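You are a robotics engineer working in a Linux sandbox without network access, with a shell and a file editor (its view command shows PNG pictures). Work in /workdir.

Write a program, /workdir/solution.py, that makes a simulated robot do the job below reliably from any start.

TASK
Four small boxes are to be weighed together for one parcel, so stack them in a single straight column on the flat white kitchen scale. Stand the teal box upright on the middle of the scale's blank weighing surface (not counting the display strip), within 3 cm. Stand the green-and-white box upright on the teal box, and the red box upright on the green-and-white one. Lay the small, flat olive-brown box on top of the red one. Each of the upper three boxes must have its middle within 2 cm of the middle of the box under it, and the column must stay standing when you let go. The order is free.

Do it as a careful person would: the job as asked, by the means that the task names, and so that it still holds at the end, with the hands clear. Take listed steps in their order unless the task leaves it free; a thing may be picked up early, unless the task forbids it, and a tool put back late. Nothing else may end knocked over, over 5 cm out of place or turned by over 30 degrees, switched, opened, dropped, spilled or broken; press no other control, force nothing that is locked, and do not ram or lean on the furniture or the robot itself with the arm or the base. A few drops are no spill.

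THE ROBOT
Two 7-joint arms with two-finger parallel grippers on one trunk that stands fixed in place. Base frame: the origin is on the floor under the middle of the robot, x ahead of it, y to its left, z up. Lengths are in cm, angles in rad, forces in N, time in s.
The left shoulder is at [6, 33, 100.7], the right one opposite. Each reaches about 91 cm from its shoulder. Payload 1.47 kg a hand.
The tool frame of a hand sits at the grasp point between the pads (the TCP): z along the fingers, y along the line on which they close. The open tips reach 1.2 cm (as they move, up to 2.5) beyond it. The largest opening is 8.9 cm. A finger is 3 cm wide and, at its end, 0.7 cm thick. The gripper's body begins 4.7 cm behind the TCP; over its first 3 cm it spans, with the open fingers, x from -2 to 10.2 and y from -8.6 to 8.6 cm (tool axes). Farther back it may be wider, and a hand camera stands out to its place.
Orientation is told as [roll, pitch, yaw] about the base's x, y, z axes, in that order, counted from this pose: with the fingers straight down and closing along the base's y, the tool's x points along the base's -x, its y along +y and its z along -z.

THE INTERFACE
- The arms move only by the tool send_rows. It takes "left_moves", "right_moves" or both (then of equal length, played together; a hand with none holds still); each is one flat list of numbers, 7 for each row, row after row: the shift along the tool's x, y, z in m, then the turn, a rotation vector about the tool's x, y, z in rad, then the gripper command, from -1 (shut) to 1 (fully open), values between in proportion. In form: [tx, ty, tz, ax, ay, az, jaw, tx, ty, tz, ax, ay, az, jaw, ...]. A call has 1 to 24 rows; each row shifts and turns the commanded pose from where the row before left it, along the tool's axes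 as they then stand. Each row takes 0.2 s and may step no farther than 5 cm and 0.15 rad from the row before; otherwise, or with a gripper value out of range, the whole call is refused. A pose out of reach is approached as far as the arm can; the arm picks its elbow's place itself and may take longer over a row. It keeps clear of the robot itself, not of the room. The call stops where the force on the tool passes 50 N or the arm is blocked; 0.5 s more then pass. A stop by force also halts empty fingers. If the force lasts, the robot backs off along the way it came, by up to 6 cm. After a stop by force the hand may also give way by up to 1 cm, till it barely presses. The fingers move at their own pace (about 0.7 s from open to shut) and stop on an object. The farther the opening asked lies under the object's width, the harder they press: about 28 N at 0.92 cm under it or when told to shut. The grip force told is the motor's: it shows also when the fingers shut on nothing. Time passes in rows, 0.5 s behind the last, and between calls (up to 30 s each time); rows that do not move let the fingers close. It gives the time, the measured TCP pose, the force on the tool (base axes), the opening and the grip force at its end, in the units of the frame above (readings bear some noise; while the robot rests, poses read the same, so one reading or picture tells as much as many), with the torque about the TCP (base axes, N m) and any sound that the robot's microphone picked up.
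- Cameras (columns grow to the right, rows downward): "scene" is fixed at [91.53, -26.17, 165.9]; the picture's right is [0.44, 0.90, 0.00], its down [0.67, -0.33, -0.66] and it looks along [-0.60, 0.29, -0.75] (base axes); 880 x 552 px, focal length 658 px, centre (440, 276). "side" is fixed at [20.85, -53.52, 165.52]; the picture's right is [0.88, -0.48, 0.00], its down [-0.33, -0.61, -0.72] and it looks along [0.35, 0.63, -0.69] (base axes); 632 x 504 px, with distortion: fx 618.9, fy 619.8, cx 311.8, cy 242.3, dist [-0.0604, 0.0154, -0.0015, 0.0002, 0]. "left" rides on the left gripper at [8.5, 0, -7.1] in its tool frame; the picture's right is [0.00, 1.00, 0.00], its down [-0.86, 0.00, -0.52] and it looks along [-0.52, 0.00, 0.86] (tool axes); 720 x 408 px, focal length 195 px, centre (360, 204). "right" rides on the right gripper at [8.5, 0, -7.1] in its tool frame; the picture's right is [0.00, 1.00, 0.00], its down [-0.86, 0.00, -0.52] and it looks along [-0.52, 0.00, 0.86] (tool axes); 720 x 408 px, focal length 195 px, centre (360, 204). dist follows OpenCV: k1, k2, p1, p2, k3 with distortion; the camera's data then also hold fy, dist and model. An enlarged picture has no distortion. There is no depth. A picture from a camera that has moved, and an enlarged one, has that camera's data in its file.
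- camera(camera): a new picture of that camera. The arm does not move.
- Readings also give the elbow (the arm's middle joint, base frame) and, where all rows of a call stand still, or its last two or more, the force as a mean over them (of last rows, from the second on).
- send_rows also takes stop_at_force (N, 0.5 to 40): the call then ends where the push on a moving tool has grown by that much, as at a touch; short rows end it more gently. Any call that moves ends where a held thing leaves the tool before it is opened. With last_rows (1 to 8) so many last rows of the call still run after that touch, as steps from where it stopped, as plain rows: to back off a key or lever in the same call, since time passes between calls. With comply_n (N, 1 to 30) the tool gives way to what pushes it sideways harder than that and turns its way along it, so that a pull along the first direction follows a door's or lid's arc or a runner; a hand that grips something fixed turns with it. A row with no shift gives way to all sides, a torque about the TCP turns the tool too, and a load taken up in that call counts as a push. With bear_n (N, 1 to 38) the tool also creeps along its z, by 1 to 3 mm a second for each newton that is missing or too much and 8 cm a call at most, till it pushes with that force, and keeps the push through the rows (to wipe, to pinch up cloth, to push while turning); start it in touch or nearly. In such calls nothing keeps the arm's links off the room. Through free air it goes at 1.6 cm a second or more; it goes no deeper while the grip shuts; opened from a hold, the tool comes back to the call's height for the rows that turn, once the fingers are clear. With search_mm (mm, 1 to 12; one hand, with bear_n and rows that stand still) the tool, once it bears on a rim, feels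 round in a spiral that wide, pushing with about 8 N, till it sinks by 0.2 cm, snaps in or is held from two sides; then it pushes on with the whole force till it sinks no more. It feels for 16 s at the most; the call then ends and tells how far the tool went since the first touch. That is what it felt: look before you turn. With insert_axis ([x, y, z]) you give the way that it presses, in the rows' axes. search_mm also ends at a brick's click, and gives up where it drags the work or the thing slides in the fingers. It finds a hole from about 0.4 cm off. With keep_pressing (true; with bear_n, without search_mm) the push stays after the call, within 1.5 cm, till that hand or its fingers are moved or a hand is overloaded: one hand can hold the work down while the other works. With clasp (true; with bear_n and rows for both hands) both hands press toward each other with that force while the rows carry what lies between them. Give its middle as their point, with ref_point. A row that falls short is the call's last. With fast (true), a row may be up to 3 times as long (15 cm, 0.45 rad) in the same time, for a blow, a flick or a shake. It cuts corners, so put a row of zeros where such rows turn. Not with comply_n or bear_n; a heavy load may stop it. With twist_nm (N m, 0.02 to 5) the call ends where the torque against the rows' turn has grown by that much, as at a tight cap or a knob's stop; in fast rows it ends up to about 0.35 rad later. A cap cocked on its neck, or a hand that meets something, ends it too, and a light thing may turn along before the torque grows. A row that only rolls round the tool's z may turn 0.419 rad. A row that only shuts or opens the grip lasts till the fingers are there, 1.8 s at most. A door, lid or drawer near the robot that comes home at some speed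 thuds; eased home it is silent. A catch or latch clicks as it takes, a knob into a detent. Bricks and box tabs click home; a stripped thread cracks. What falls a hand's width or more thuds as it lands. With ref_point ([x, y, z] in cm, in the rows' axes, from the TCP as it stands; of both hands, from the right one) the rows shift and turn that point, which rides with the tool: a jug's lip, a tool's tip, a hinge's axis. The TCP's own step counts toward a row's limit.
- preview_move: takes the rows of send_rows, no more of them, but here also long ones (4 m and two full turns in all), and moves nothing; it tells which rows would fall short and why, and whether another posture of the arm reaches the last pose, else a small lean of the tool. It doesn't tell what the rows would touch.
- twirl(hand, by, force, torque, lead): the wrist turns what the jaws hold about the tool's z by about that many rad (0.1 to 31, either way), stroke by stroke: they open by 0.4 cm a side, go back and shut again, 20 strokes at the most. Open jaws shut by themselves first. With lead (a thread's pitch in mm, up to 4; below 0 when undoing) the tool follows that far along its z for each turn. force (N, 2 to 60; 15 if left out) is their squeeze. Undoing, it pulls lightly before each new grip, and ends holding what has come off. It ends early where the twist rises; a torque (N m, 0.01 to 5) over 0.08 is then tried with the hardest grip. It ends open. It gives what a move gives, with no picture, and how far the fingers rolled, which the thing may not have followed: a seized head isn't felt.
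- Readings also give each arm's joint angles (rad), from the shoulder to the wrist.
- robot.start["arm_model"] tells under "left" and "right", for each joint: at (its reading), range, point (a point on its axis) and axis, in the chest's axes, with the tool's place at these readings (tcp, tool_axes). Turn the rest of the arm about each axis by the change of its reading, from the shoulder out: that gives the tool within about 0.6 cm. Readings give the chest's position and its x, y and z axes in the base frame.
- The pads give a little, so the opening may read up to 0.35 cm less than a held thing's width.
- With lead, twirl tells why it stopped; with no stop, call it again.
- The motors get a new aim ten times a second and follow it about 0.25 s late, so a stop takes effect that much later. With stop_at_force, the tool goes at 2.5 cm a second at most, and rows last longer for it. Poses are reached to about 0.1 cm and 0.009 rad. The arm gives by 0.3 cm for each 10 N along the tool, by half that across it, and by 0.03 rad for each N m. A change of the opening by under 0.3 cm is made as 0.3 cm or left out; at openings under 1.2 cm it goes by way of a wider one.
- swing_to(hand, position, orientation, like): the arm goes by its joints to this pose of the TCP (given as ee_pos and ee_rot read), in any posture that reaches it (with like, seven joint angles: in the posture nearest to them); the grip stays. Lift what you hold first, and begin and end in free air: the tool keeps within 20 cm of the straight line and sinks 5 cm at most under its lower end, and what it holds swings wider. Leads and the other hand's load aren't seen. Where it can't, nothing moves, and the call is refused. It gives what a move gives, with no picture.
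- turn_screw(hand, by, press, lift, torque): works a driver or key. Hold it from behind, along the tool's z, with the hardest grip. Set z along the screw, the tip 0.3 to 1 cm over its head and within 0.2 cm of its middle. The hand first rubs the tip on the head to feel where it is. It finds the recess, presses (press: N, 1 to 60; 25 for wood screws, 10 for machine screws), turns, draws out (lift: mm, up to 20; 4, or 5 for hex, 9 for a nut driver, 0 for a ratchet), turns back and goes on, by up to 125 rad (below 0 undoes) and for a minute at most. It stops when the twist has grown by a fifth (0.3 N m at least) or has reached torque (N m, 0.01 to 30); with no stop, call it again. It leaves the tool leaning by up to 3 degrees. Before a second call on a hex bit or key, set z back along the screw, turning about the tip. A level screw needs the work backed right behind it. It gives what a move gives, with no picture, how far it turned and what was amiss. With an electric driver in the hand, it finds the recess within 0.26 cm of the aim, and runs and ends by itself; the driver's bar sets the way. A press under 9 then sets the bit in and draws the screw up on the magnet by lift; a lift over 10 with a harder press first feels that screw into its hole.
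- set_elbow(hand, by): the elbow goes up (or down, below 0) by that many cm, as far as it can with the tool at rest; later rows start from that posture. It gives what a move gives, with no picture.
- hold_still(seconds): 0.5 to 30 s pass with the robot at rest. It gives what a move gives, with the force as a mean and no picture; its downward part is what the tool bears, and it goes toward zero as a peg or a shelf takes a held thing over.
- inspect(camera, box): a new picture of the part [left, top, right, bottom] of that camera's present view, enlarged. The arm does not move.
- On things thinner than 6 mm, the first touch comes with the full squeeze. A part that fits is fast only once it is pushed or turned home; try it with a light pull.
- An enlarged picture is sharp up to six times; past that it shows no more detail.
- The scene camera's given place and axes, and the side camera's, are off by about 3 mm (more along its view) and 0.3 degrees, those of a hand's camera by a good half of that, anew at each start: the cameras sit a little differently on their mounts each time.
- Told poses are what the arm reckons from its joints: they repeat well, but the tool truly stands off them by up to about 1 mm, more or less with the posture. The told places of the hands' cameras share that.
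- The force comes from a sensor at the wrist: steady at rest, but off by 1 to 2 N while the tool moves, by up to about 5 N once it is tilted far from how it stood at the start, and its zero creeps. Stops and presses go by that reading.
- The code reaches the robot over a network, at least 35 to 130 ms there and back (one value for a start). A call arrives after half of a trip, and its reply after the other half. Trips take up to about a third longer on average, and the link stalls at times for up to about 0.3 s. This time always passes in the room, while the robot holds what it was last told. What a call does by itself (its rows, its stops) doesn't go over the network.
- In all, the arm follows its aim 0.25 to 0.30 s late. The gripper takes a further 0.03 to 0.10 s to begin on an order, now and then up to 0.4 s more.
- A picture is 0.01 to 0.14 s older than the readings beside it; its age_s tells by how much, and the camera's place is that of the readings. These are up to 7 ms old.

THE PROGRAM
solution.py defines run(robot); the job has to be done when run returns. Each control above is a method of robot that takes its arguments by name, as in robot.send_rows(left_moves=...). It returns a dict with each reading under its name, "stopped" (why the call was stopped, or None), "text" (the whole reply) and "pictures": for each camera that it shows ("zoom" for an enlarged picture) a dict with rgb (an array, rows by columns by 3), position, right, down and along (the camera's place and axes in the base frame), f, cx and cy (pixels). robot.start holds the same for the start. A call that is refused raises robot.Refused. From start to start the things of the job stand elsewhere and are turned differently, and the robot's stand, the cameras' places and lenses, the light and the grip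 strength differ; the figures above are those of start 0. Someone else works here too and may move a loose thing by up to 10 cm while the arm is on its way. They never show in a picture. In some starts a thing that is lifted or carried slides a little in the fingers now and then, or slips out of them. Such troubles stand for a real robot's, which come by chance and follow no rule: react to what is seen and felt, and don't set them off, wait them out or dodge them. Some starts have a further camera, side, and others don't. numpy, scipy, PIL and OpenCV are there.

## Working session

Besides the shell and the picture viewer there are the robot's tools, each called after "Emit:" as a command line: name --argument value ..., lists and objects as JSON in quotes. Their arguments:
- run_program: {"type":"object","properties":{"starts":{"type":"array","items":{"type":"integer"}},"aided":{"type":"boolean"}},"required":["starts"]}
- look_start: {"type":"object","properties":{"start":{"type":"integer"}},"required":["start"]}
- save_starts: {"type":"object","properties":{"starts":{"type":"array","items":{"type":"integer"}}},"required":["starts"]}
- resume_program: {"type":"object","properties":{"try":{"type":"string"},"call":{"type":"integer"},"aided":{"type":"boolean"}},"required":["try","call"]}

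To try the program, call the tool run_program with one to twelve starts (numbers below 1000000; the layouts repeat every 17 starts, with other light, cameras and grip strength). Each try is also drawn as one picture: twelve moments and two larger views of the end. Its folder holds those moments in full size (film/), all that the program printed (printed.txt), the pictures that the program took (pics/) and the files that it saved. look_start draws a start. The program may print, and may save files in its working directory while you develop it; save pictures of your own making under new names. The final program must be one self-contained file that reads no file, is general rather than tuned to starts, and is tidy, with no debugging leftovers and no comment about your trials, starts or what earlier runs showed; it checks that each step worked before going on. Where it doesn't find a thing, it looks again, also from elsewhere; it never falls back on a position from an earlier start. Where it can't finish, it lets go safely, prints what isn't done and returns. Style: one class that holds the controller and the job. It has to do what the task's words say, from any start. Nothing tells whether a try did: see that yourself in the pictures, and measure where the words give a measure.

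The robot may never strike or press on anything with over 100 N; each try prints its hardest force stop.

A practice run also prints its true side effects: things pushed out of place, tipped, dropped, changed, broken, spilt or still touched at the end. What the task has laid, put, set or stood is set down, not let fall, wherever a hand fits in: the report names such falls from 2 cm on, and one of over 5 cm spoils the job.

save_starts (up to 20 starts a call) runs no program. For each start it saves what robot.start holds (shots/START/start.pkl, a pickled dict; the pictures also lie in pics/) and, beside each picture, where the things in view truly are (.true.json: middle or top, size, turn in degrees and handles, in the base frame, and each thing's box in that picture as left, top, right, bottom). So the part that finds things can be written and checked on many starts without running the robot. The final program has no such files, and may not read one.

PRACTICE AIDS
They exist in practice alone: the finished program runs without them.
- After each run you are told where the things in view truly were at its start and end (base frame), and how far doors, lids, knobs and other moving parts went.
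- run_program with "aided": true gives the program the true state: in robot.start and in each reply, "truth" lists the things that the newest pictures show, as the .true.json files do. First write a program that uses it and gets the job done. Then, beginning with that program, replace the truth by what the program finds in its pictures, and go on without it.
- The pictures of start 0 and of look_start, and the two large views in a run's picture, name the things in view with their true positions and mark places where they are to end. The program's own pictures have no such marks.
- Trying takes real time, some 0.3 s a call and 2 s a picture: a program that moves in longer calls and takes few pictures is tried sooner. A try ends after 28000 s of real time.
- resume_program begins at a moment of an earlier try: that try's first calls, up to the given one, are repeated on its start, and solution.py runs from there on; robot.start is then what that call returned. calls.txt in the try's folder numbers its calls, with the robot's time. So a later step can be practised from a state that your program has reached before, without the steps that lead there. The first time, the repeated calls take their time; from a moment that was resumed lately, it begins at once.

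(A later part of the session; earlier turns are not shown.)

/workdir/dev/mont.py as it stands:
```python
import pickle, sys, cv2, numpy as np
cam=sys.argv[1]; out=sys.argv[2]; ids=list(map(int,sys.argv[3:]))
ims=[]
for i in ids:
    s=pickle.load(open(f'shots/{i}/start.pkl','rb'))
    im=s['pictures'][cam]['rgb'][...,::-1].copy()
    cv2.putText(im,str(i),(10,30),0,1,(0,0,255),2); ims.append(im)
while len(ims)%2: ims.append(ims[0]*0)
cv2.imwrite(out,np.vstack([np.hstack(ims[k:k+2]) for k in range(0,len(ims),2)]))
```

View /workdir/dev/m0.png

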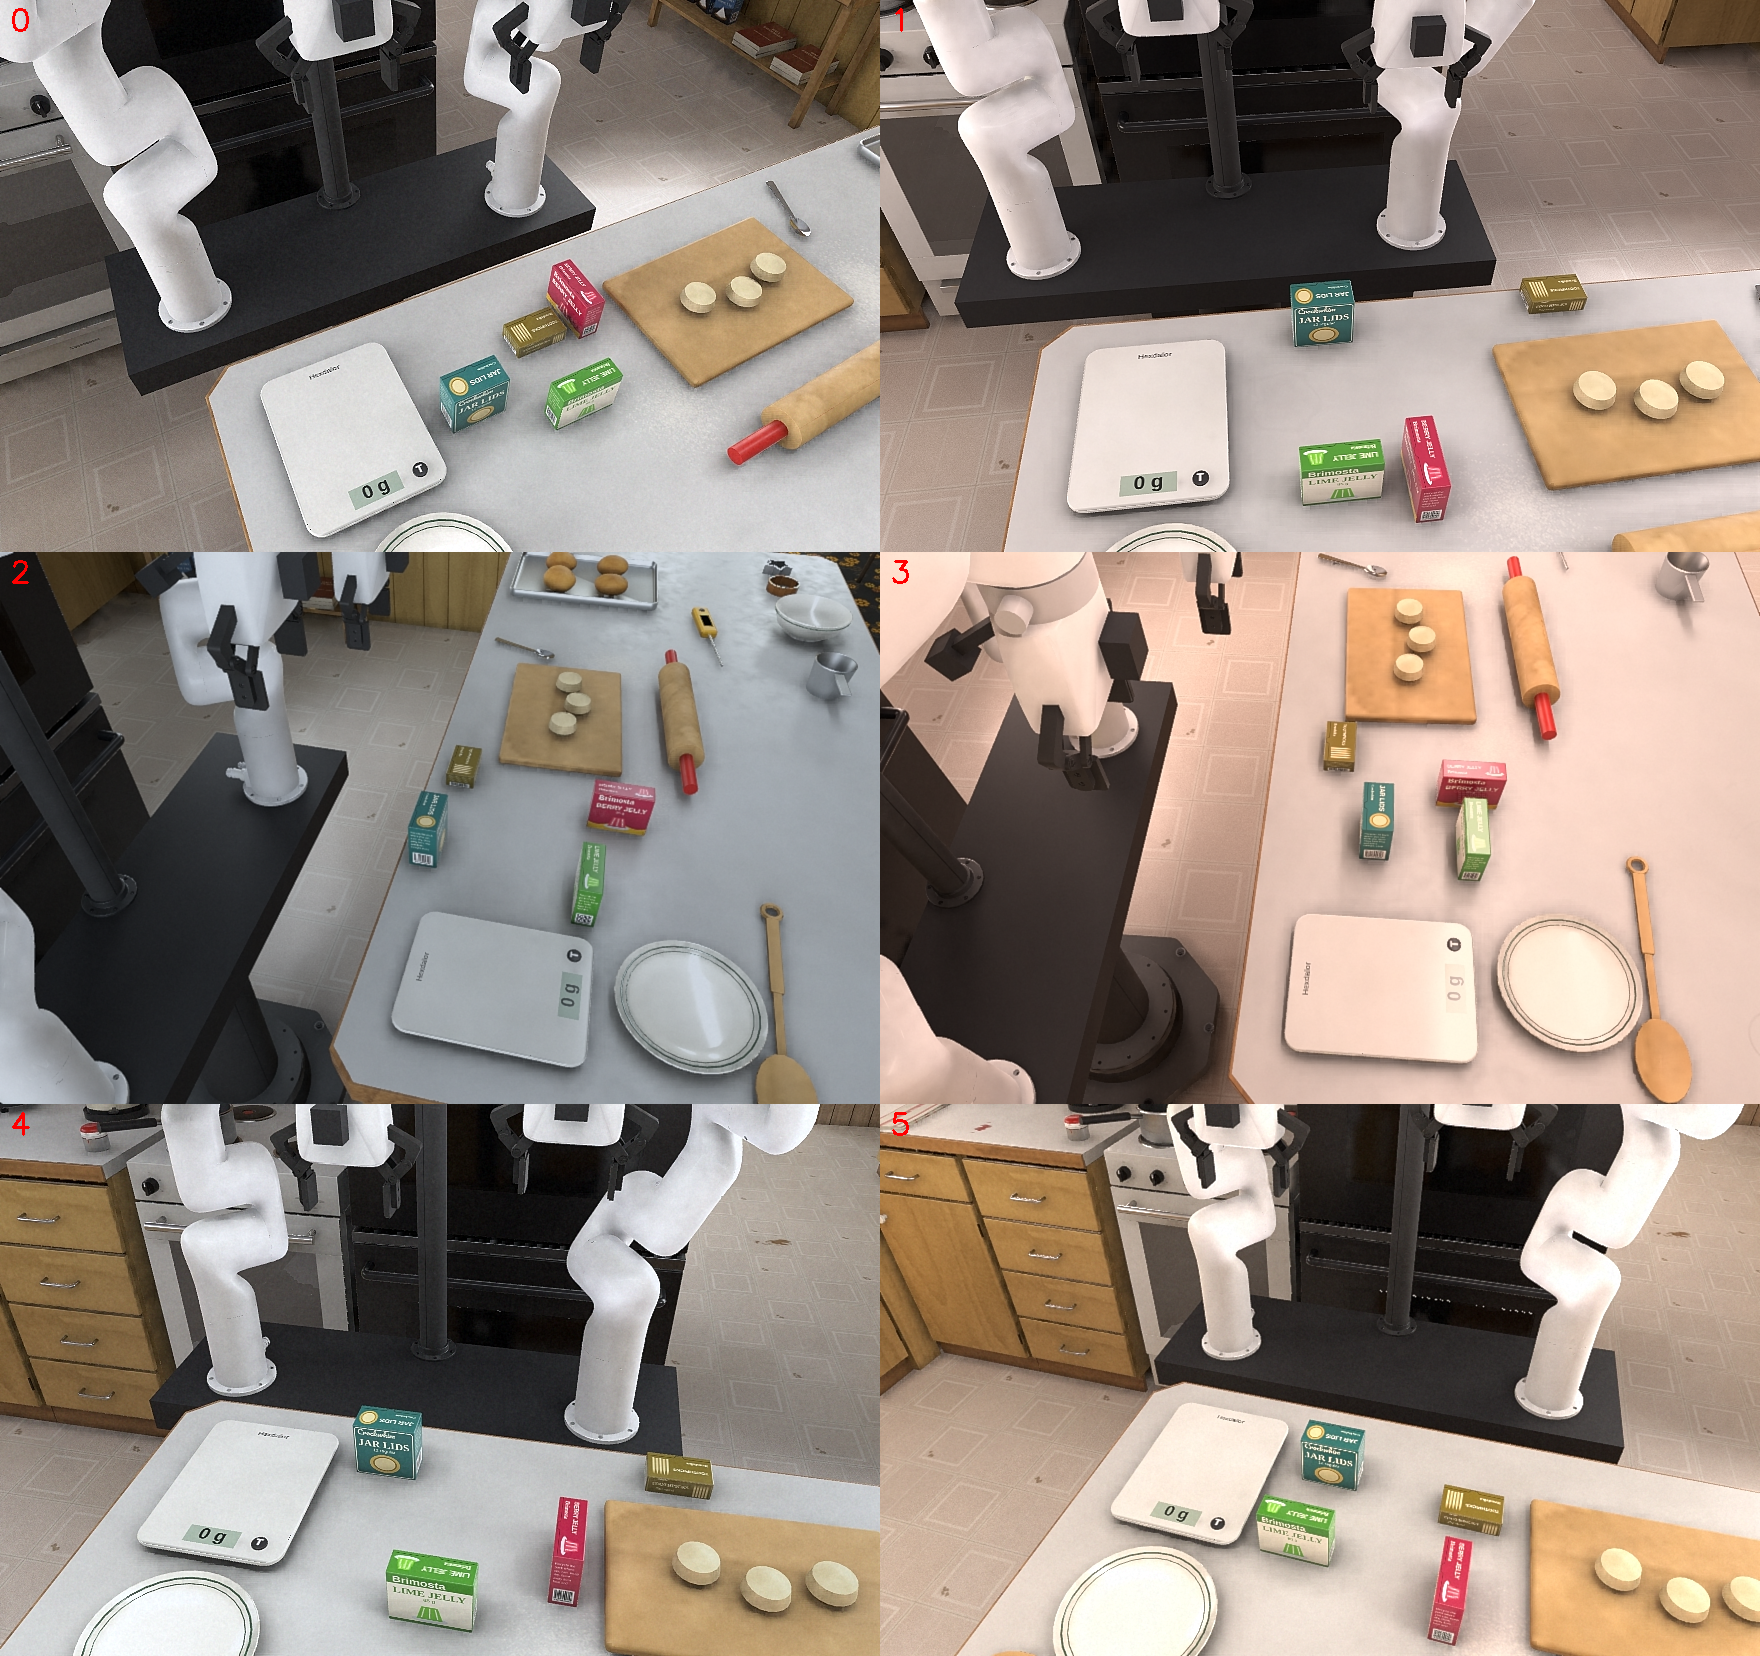

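View /workdir/dev/m1.png

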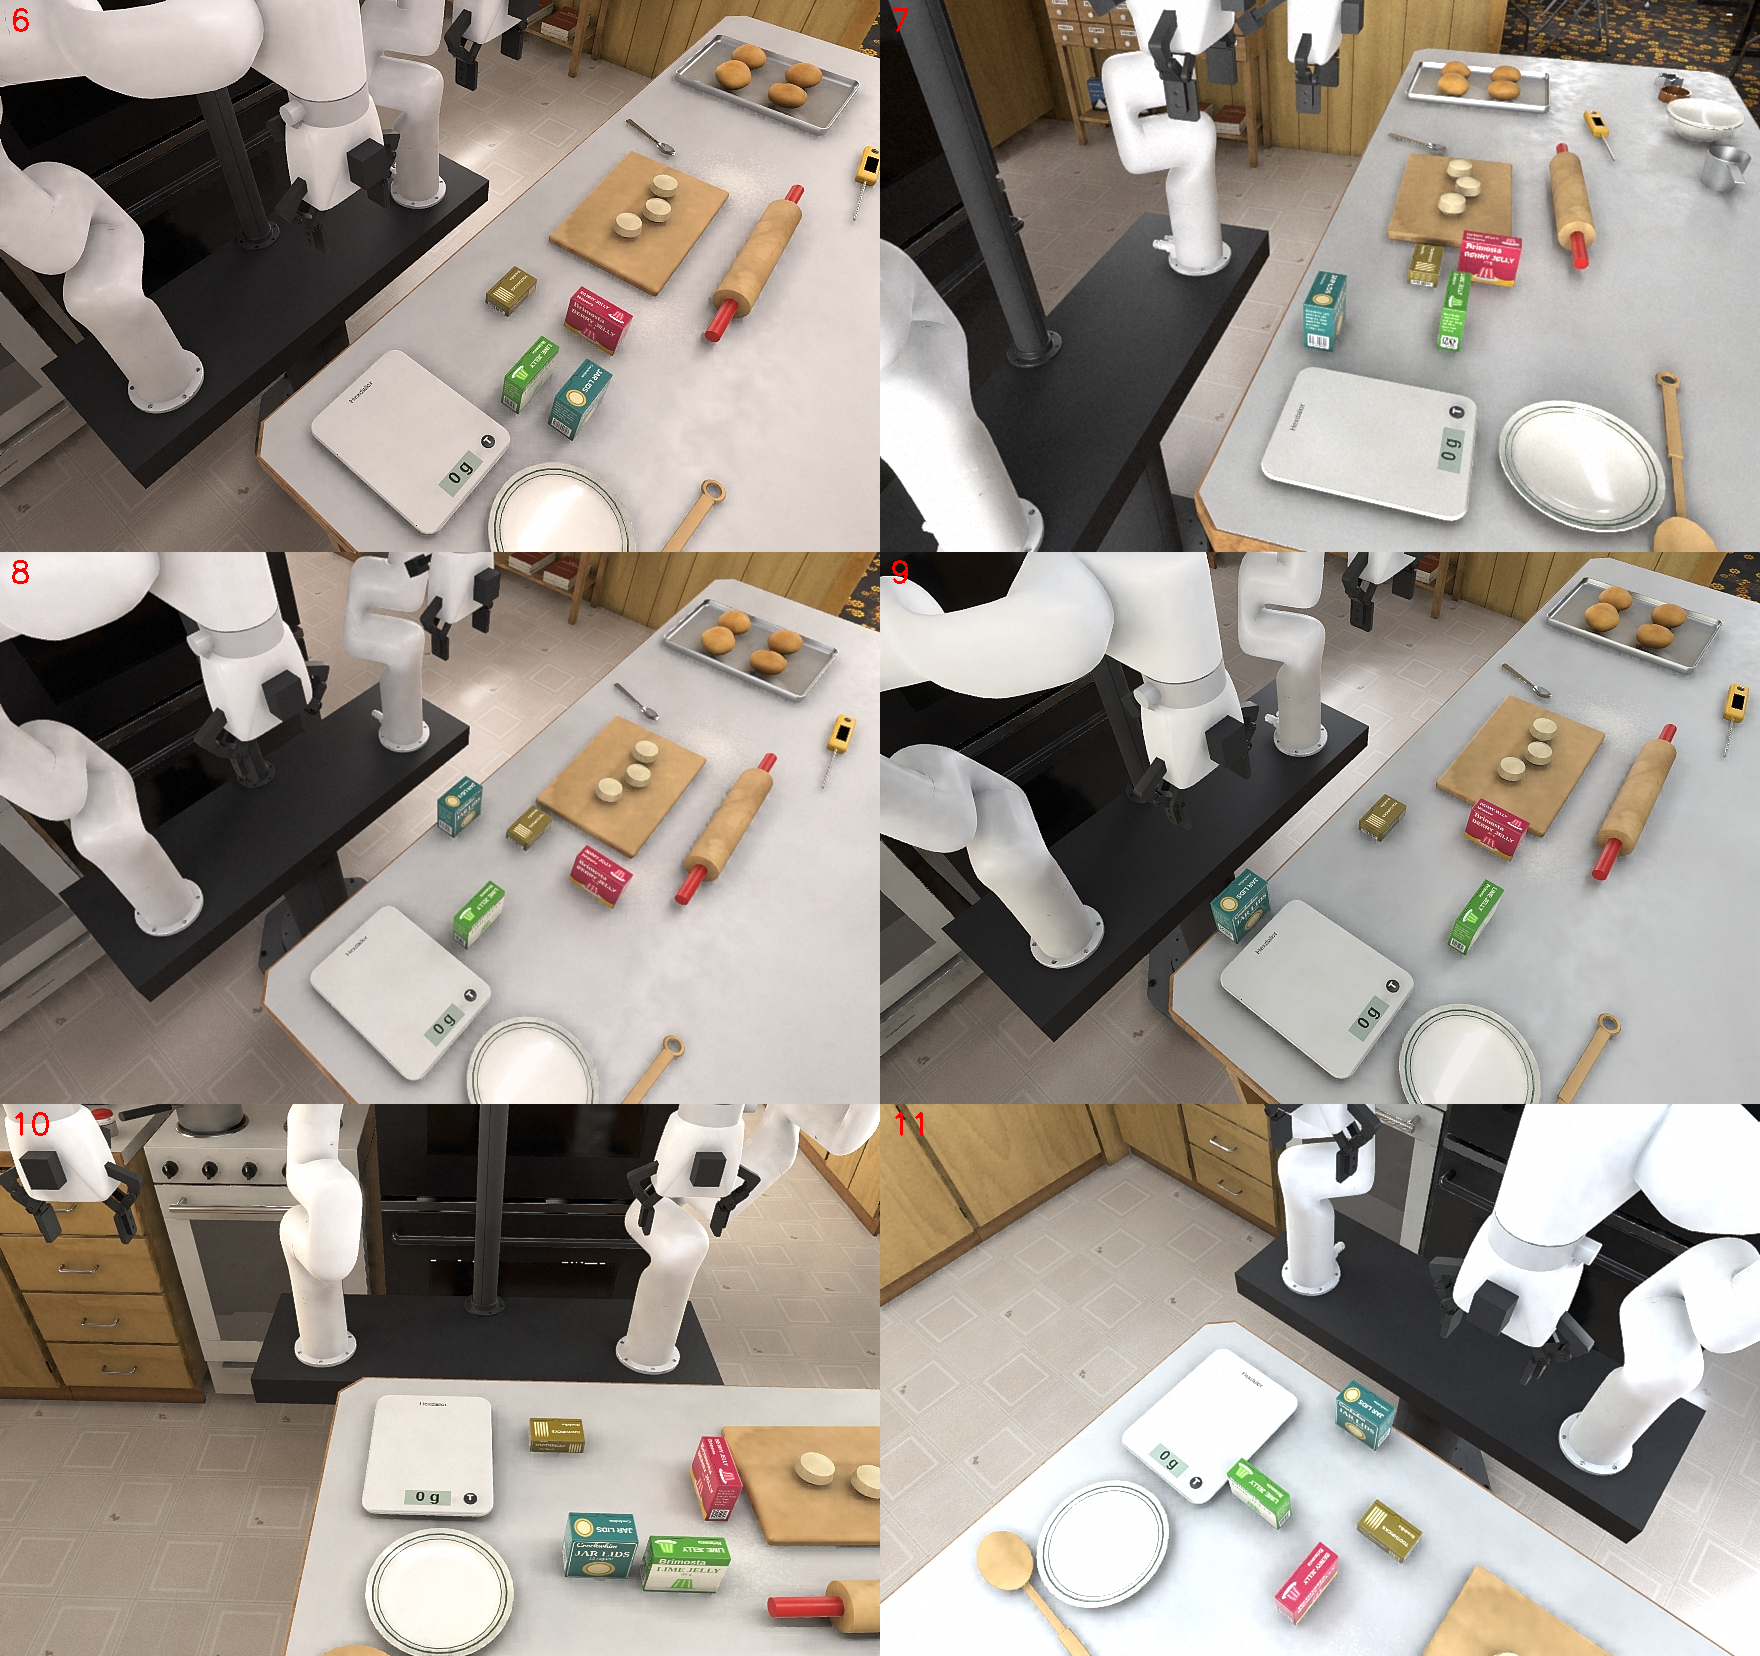

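View /workdir/dev/m2.png

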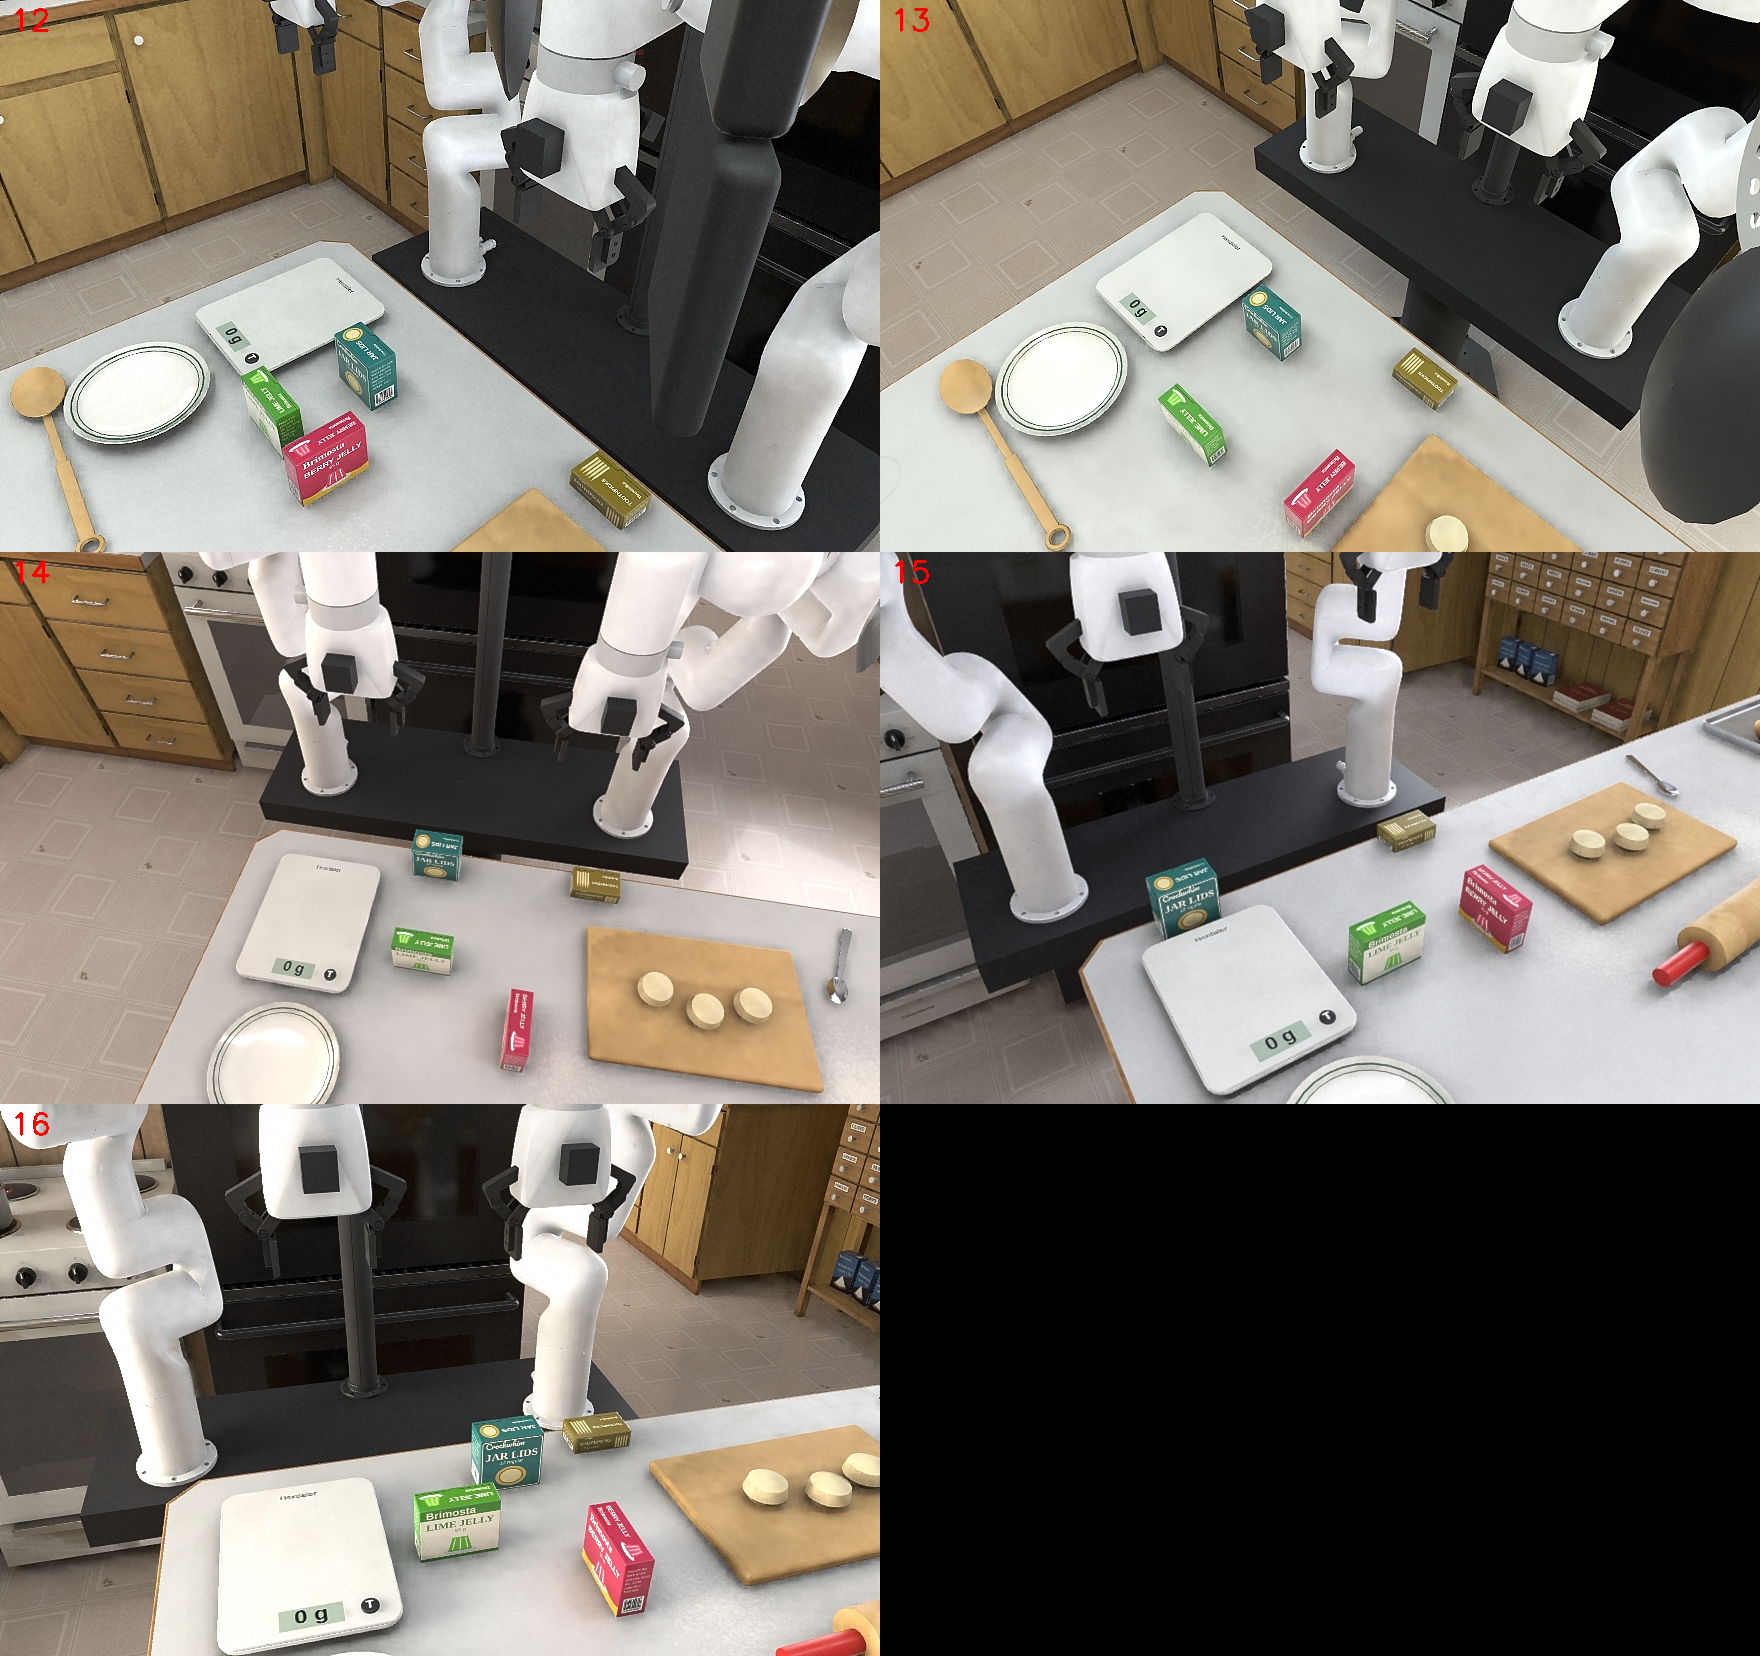

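```bash
cd /workdir; python3 dev/mont.py side dev/m0.png 1 3 4 10 12 15; python3 dev/mont.py right dev/m1.png 1 2 3 10 11 15; python3 - <<'E'
import pickle
for i in range(17):
    s=pickle.load(open(f'shots/{i}/start.pkl','rb'))
    p=s['pictures']['side']; q=s['pictures']['scene']
    print(i,p['position'],p['f'],p['rgb'].shape,q['rgb'].shape, 'dist' in q, s['left_joint angles'], s['right_joint angles'])
E
```

```text
0 [ 20.85 -53.52 165.52] 618.9 (504, 632, 3) (552, 880, 3) False [0.983, -0.311, -0.333, 1.513, -0.106, 1.922, -2.513] [0.606, -0.201, 0.147, 1.372, 0.028, 1.967, -2.382]
1 [ 66.61 -72.63 189.25] 652.6 (504, 632, 3) (552, 880, 3) False [1.141, -0.759, -0.414, 1.995, -0.291, 1.85, -2.389] [0.754, -0.108, 0.098, 1.372, 0.01, 1.878, -2.286]
2 [106.24  16.03 161.45] 520.0 (504, 632, 3) (552, 880, 3) False [1.021, -0.665, -0.363, 1.963, -0.227, 1.805, -2.464] [0.616, -0.108, 0.176, 1.241, 0.019, 2.009, -2.344]
3 [ 68.47  39.   172.55] 593.2 (504, 632, 3) (552, 880, 3) False [1.154, -0.351, -0.438, 1.632, -0.152, 1.827, -2.442] [0.749, -0.26, -0.002, 1.395, -0.002, 2.007, -2.396]
4 [ 53.04 -38.83 174.07] 540.6 (504, 632, 3) (552, 880, 3) False [1.065, -0.579, -0.367, 1.655, -0.22, 2.025, -2.487] [0.792, -0.077, 0.099, 1.4, 0.009, 1.82, -2.248]
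5 [ 43.71 -45.2  171.  ] 562.3 (504, 632, 3) (552, 880, 3) False [0.801, -0.342, -0.061, 1.475, -0.023, 2.009, -2.407] [1.012, -0.236, -0.349, 1.445, -0.086, 1.918, -2.499]
6 [108.31  45.49 186.27] 652.6 (504, 632, 3) (552, 880, 3) False [1.206, -0.34, -0.478, 1.51, -0.166, 1.932, -2.45] [0.949, -0.281, -0.279, 1.696, -0.077, 1.717, -2.473]
7 [107.55 -12.05 152.15] 617.2 (504, 632, 3) (552, 880, 3) False [0.841, -0.351, -0.222, 1.726, -0.077, 1.758, -2.524] [0.691, -0.19, 0.063, 1.311, 0.014, 2.021, -2.381]
8 [117.87  28.2  193.88] 652.6 (504, 632, 3) (552, 880, 3) False [1.133, -0.614, -0.414, 1.855, -0.244, 1.852, -2.424] [1.164, -0.297, -0.456, 1.477, -0.138, 1.929, -2.466]
9 [ 90.76  12.43 168.57] 495.6 (504, 632, 3) (552, 880, 3) False [1.203, -0.293, -0.49, 1.401, -0.15, 1.997, -2.473] [1.185, -0.473, -0.456, 1.792, -0.208, 1.777, -2.41]
10 [ 94.02 -97.88 187.44] 652.6 (504, 632, 3) (552, 880, 3) False [1.215, -0.808, -0.436, 2.004, -0.326, 1.881, -2.342] [-0.977, -0.168, 0.398, 1.501, 0.066, 1.794, 2.573]
11 [ 91.5  -31.53 159.31] 531.7 (504, 632, 3) (552, 880, 3) False [1.04, -0.398, -0.367, 1.702, -0.141, 1.812, -2.473] [0.82, -0.302, -0.07, 1.414, -0.024, 2.03, -2.398]
12 [ 97.37 -12.6  169.84] 652.6 (504, 632, 3) (552, 880, 3) False [1.314, -0.482, -0.525, 1.688, -0.244, 1.869, -2.374] [1.065, -0.703, -0.501, 1.73, -0.353, 2.026, -2.634]
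13 [ 54.81 -48.36 168.06] 535.6 (504, 632, 3) (552, 880, 3) False [0.876, -0.447, -0.271, 1.703, -0.12, 1.869, -2.546] [0.574, -0.138, 0.072, 1.504, 0.01, 1.775, -2.494]
14 [ 79.25 -63.32 199.93] 652.6 (504, 632, 3) (552, 880, 3) False [1.306, -0.578, -0.513, 1.84, -0.281, 1.812, -2.347] [0.922, -0.227, -0.265, 1.522, -0.061, 1.84, -2.496]
15 [ 36.1  -73.04 149.87] 628.9 (504, 632, 3) (552, 880, 3) False [0.866, -0.258, -0.246, 1.48, -0.066, 1.911, -2.538] [1.166, -0.508, -0.44, 1.782, -0.215, 1.819, -2.421]
16 [ 52.88 -65.22 148.28] 557.6 (504, 632, 3) (552, 880, 3) False [1.183, -0.501, -0.456, 1.826, -0.216, 1.768, -2.407] [0.635, -0.152, 0.01, 1.525, 0.002, 1.768, -2.494]
```

View /workdir/dev/m0.png

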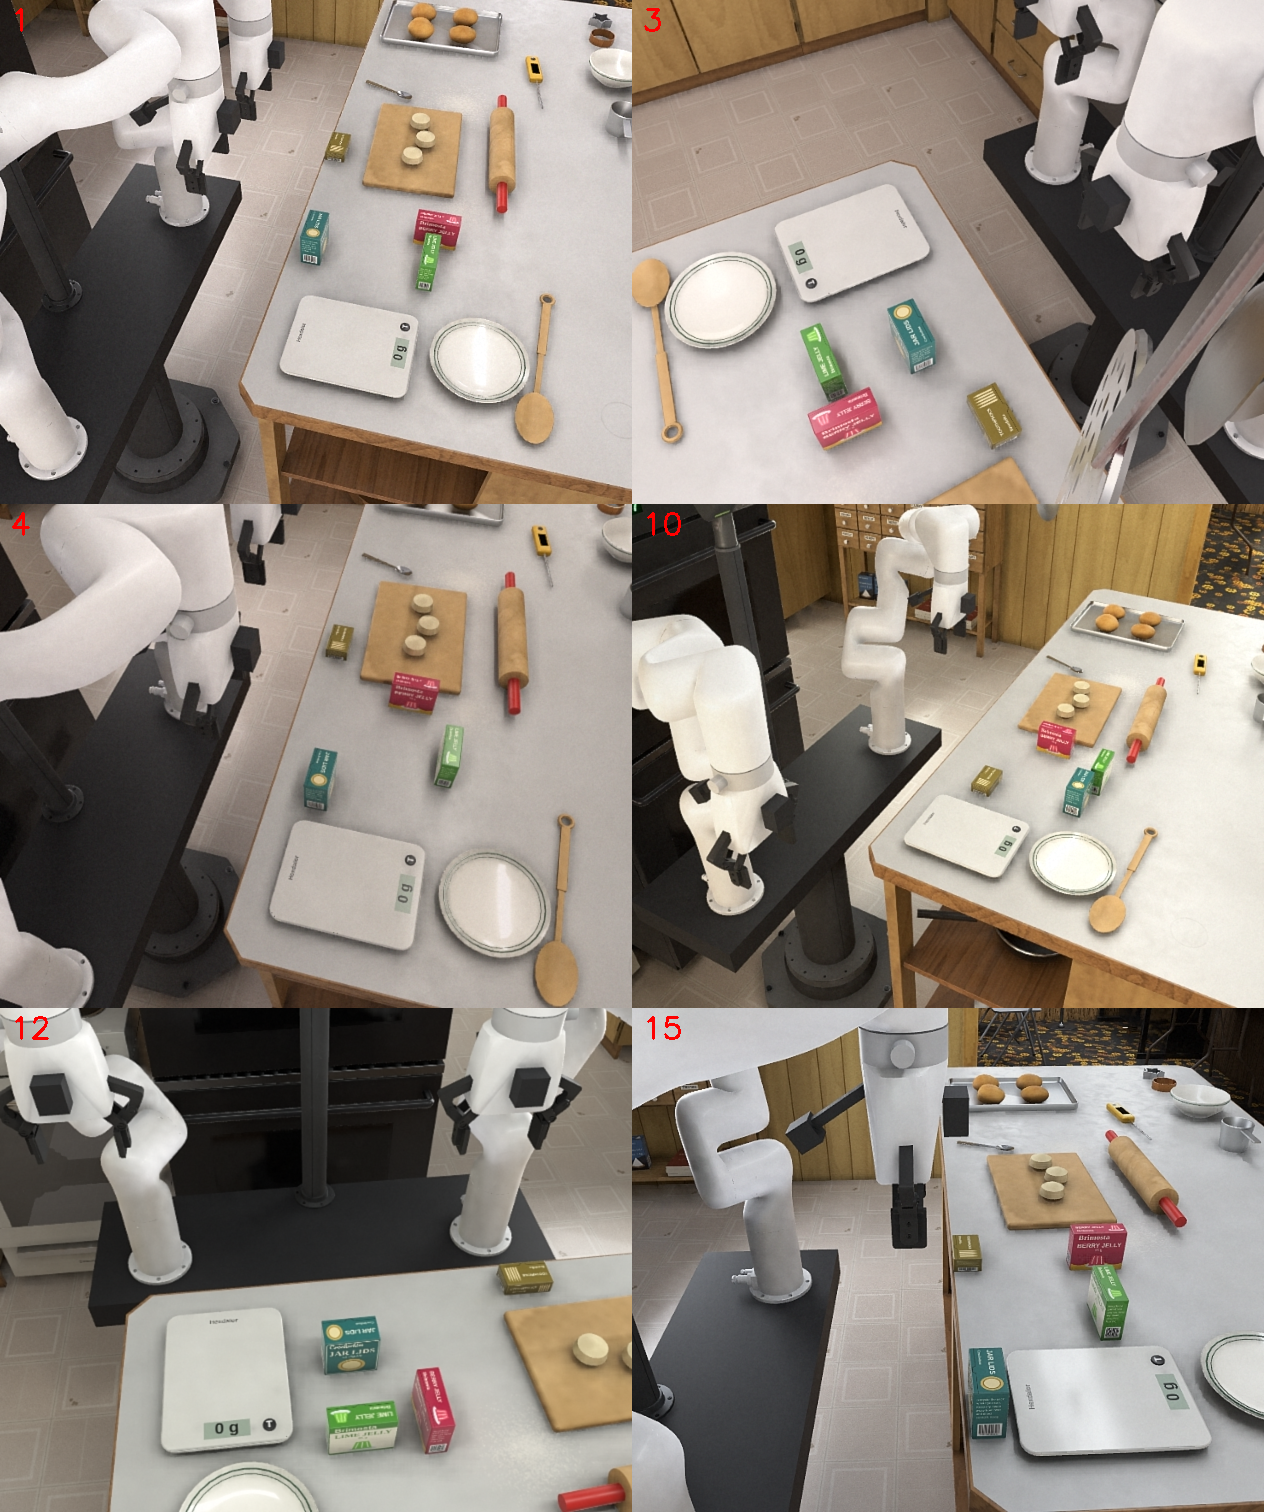

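View /workdir/dev/m1.png

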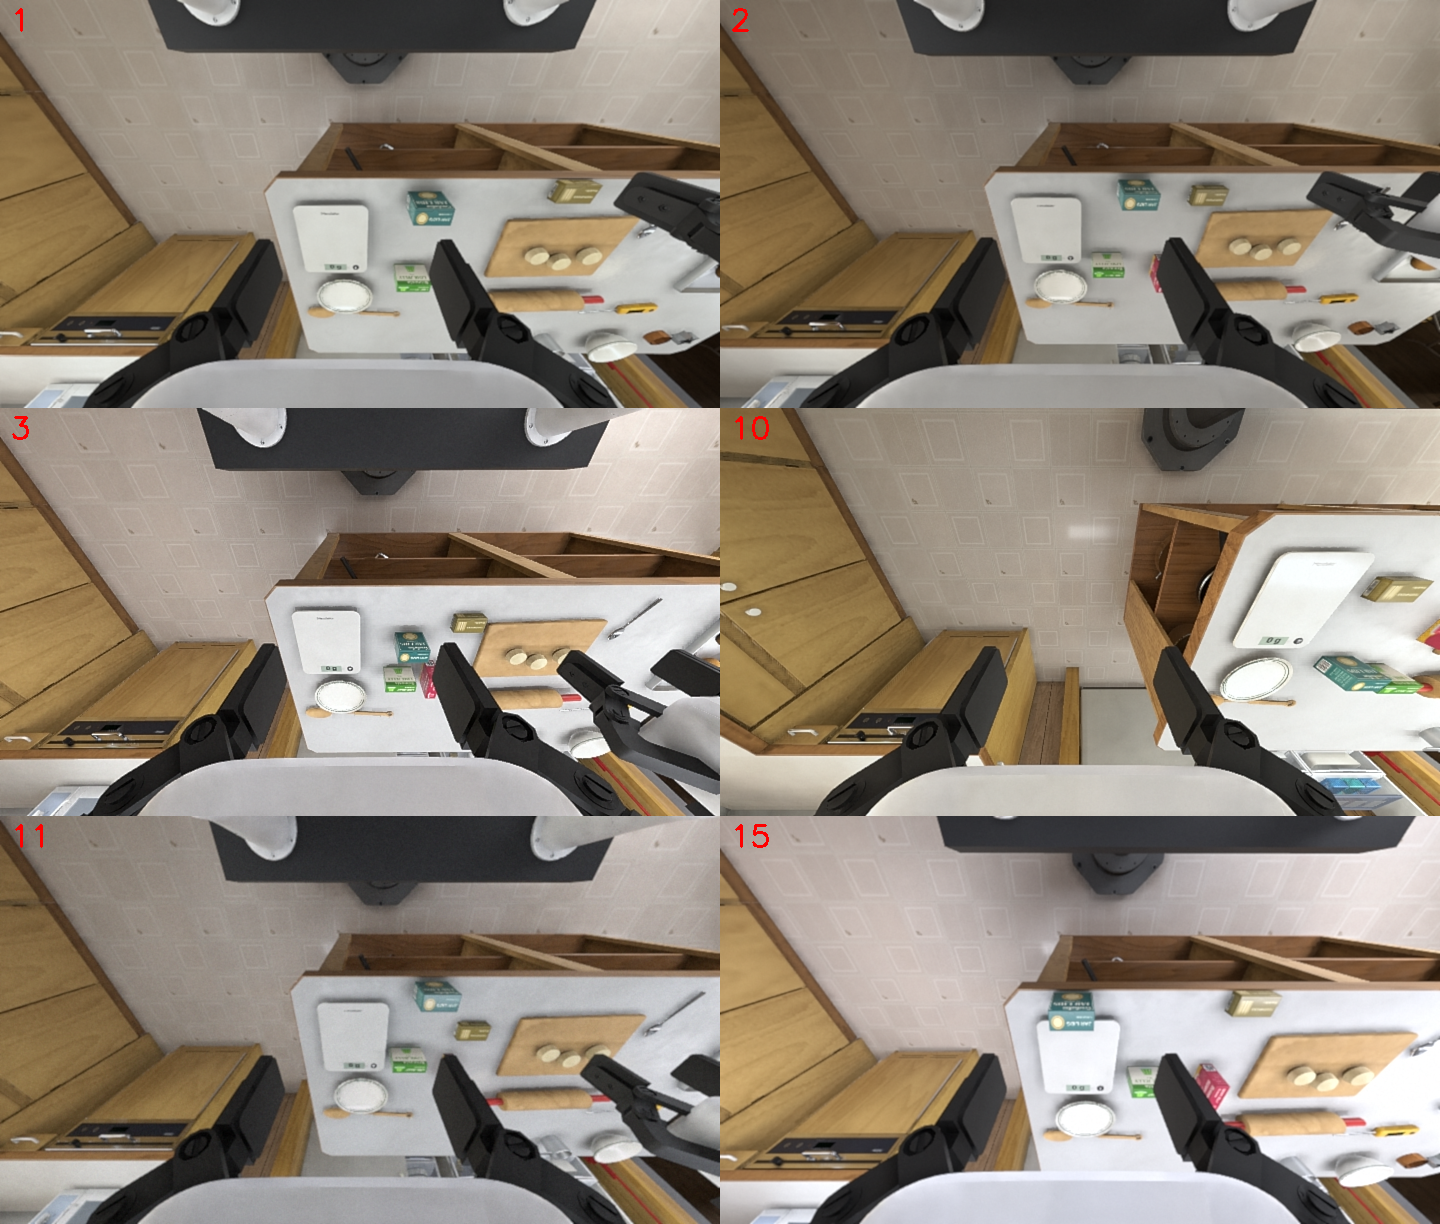

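```bash
cd /workdir; cat > dev/kin.py <<'E'
import pickle, numpy as np
from scipy.spatial.transform import Rotation as Rot
from scipy.optimize import least_squares
DOWN=np.diag([-1.,1,-1])
def rot(ax,a):
    x,y,z=ax; K=np.array([[0,-z,y],[z,0,-x],[-y,x,0]]); return np.eye(3)+np.sin(a)*K+(1-np.cos(a))*K@K
class Arm:
    def __init__(s,start,hand):
        m=start['arm_model'][hand]; C=np.array(start['chest axes']).T; c=np.array(start['chest position'])
        s.at=np.array(m['at']); s.rng=np.array(m['range']); s.pt=np.array(m['point'])@C.T+c
        s.ax=np.array(m['axis'])@C.T; s.ax/=np.linalg.norm(s.ax,axis=1)[:,None]
        s.tcp=C@np.array(m['tcp'])+c; s.R=C@np.array(m['tool_axes']).T
    def fk(s,q):
        R=np.eye(3); t=np.zeros(3); P=[];A=[]
        for i in range(7):
            P.append(R@s.pt[i]+t); A.append(R@s.ax[i])
            Ri=rot(s.ax[i],q[i]-s.at[i]); t=R@(s.pt[i]-Ri@s.pt[i])+t; R=R@Ri
        return R@s.tcp+t,R@s.R,np.array(P),np.array(A)
    def ik(s,p,R,q,it=100):
        q=np.array(q,float)
        for k in range(it):
            pp,RR,P,A=s.fk(q)
            e=np.r_[p-pp,20*Rot.from_matrix(R@RR.T).as_rotvec()]
            if np.linalg.norm(e)<0.02: break
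            J=np.r_[np.cross(A,pp-P).T,20*A.T]
            dq=J.T@np.linalg.solve(J@J.T+1.0*np.eye(6),e)
            dq*=min(1,0.3/abs(dq).max())
            q=np.clip(q+dq,s.rng[:,0],s.rng[:,1])
        return q,np.linalg.norm(e)
if __name__=='__main__':
    s=pickle.load(open('shots/0/start.pkl','rb'))
    a=Arm(s,'right')
    print(a.fk(a.at)[:2])
    print(a.fk(np.zeros(7)))
    for tilt in (0,15,25,35,45):
      row=[]
      for z in (94,98,106,113,117,121,125):
        q=np.array([0,0,0,1.5,0,1.5,0.]); 
        for r in np.arange(35,95,0.5):
            R=rot([0,1,0],-np.radians(tilt))@rot([0,0,1],np.pi)@DOWN
            q2,e=a.ik(np.array([6+r,-33,z]),R,q)
            if e>0.05:break
            q=q2
        row.append((z,r))
      print(tilt,[(z,float(r)) for z,r in row],q.round(2))
E
python3 dev/kin.py
```

```text
(array([ 31.088462,  -7.696216, 126.15    ]), array([[-1.00000026, -0.0011    ,  0.00249976],
       [-0.0011    ,  1.00000026, -0.0012005 ],
       [-0.0025    , -0.0012    , -1.        ]]))
(array([ -4.10660395, -32.99695116, 188.94220973]), array([[-1.00000397e+00, -2.01059121e-04,  8.70039064e-05],
       [ 1.98062904e-04, -1.00000156e+00,  4.04483269e-05],
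       [ 8.85558002e-05,  3.72156920e-05,  1.00000384e+00]]), array([[  6.0034    , -33.0012    , 100.7       ],
       [  6.0034    , -33.0012    , 100.7       ],
       [  6.00622692, -33.00190684, 130.00260898],
       [ 11.25158486, -33.00649613, 130.00234653],
       [  3.50090316, -32.99637165, 164.25395763],
       [  3.50090316, -32.99637165, 164.25395763],
       [ -4.10045507, -32.99957288, 173.96216783]]), array([[ 0.00000000e+00,  0.00000000e+00,  1.00000000e+00],
       [ 2.97985489e-04,  9.99999956e-01,  0.00000000e+00],
       [-7.04218897e-05,  4.17802904e-05,  9.99999997e-01],
       [ 1.94145559e-04,  9.99999981e-01, -7.23677115e-06],
       [ 1.69398476e-05, -6.53933838e-05,  9.99999998e-01],
       [ 2.84701089e-04,  9.99999959e-01, -3.22228256e-05],
       [ 8.70035719e-05,  4.04481714e-05,  9.99999995e-01]]))
0 [(94, 70.5), (98, 69.0), (106, 65.5), (113, 61.5), (117, 58.5), (121, 54.5), (125, 50.5)] [ 0.    0.47  0.    0.52 -0.    2.15 -0.  ]
15 [(94, 77.0), (98, 76.0), (106, 73.0), (113, 69.0), (117, 66.5), (121, 63.5), (125, 59.5)] [ 0.    0.5   0.    0.58 -0.    1.8  -0.  ]
25 [(94, 81.5), (98, 80.5), (106, 78.0), (113, 74.5), (117, 72.0), (121, 69.0), (125, 66.0)] [ 0.    0.62  0.    0.47 -0.    1.61 -0.  ]
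35 [(94, 85.0), (98, 84.5), (106, 82.0), (113, 79.0), (117, 77.0), (121, 74.5), (125, 71.5)] [ 0.    0.62  0.    0.6  -0.    1.32  0.  ]
45 [(94, 35.0), (98, 87.5), (106, 85.5), (113, 83.5), (117, 81.5), (121, 79.5), (125, 77.0)] [ 0.    0.74  0.    0.5  -0.    1.11  0.  ]
```

```bash
cd /workdir; cat > solution.py <<'E'
import numpy as np, pickle, time
from scipy.spatial.transform import Rotation as Rot
DOWN=np.diag([-1.,1,-1])
def R_of(rpy): return Rot.from_euler('xyz',rpy).as_matrix()@DOWN
def rpy_of(R): return Rot.from_matrix(R@DOWN.T).as_euler('xyz')
def run(robot):
    st={'r':robot.start}
    def rows(h,p,R,jaw):
        p0=np.array(st['r'][h+'_ee_pos']);R0=R_of(st['r'][h+'_ee_rot'])
        rv=Rot.from_matrix(R0.T@R).as_rotvec()
        n=int(max(1,np.ceil(np.linalg.norm(p-p0)/4.),np.ceil(np.linalg.norm(rv)/0.14)))
        out=[];Rk=R0
        for k in range(n):
            out+=list(Rk.T@(p-p0)/n/100)+list(rv/n)+[jaw]; Rk=Rk@Rot.from_rotvec(rv/n).as_matrix()
        return [float(x) for x in out]
    def go(h,p,R,jaw=1,**k):
        t=time.time()
        r=robot.send_rows(**{h+'_moves':rows(h,np.array(p,float),R,jaw)},**k); st['r']=r
        print('GO',h,p,time.time()-t,list(r.keys()),list(r['pictures'])); print(r['text'])
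        return r
    log=[]
    r=robot.preview_move(right_moves=rows('right',np.array([80.,10,110]),DOWN,1)); print(r)
    r=robot.preview_move(right_moves=[0,0,0,0,0,-1.57,1, 0,0,0,0,0,0,1]); print(r)
    r=robot.preview_move(right_moves=[0,0,0,0,0,1.57,1]); print(r)
    go('right',[40,-25,120],R_of([0,0,-1.57]))
    go('right',[40,-25,120],R_of([0,0,-1.57])@Rot.from_rotvec([0,1.2,0]).as_matrix())
    r=robot.camera(camera='right'); log.append(r); print(r['text'])
    go('right',[45,-20,125],R_of([0,0,-1.57])@Rot.from_rotvec([0,1.8,0]).as_matrix())
    r=robot.camera(camera='right'); log.append(r)
    go('right',[65,-15,125],R_of([0,0,-1.57])@Rot.from_rotvec([0,1.8,0]).as_matrix())
    r=robot.camera(camera='right'); log.append(r)
    r=robot.inspect(camera='right',box=[180,100,540,304]); log.append(r); print(r['text'])
    r=robot.inspect(camera='scene',box=[430,250,650,440]); log.append(r); print(r['text'])
    print({k:(v.shape if k=='rgb' else v) for k,v in r['pictures']['zoom'].items()})
    pickle.dump(log,open('log.pkl','wb'))
E
```

```text
(no output)
```

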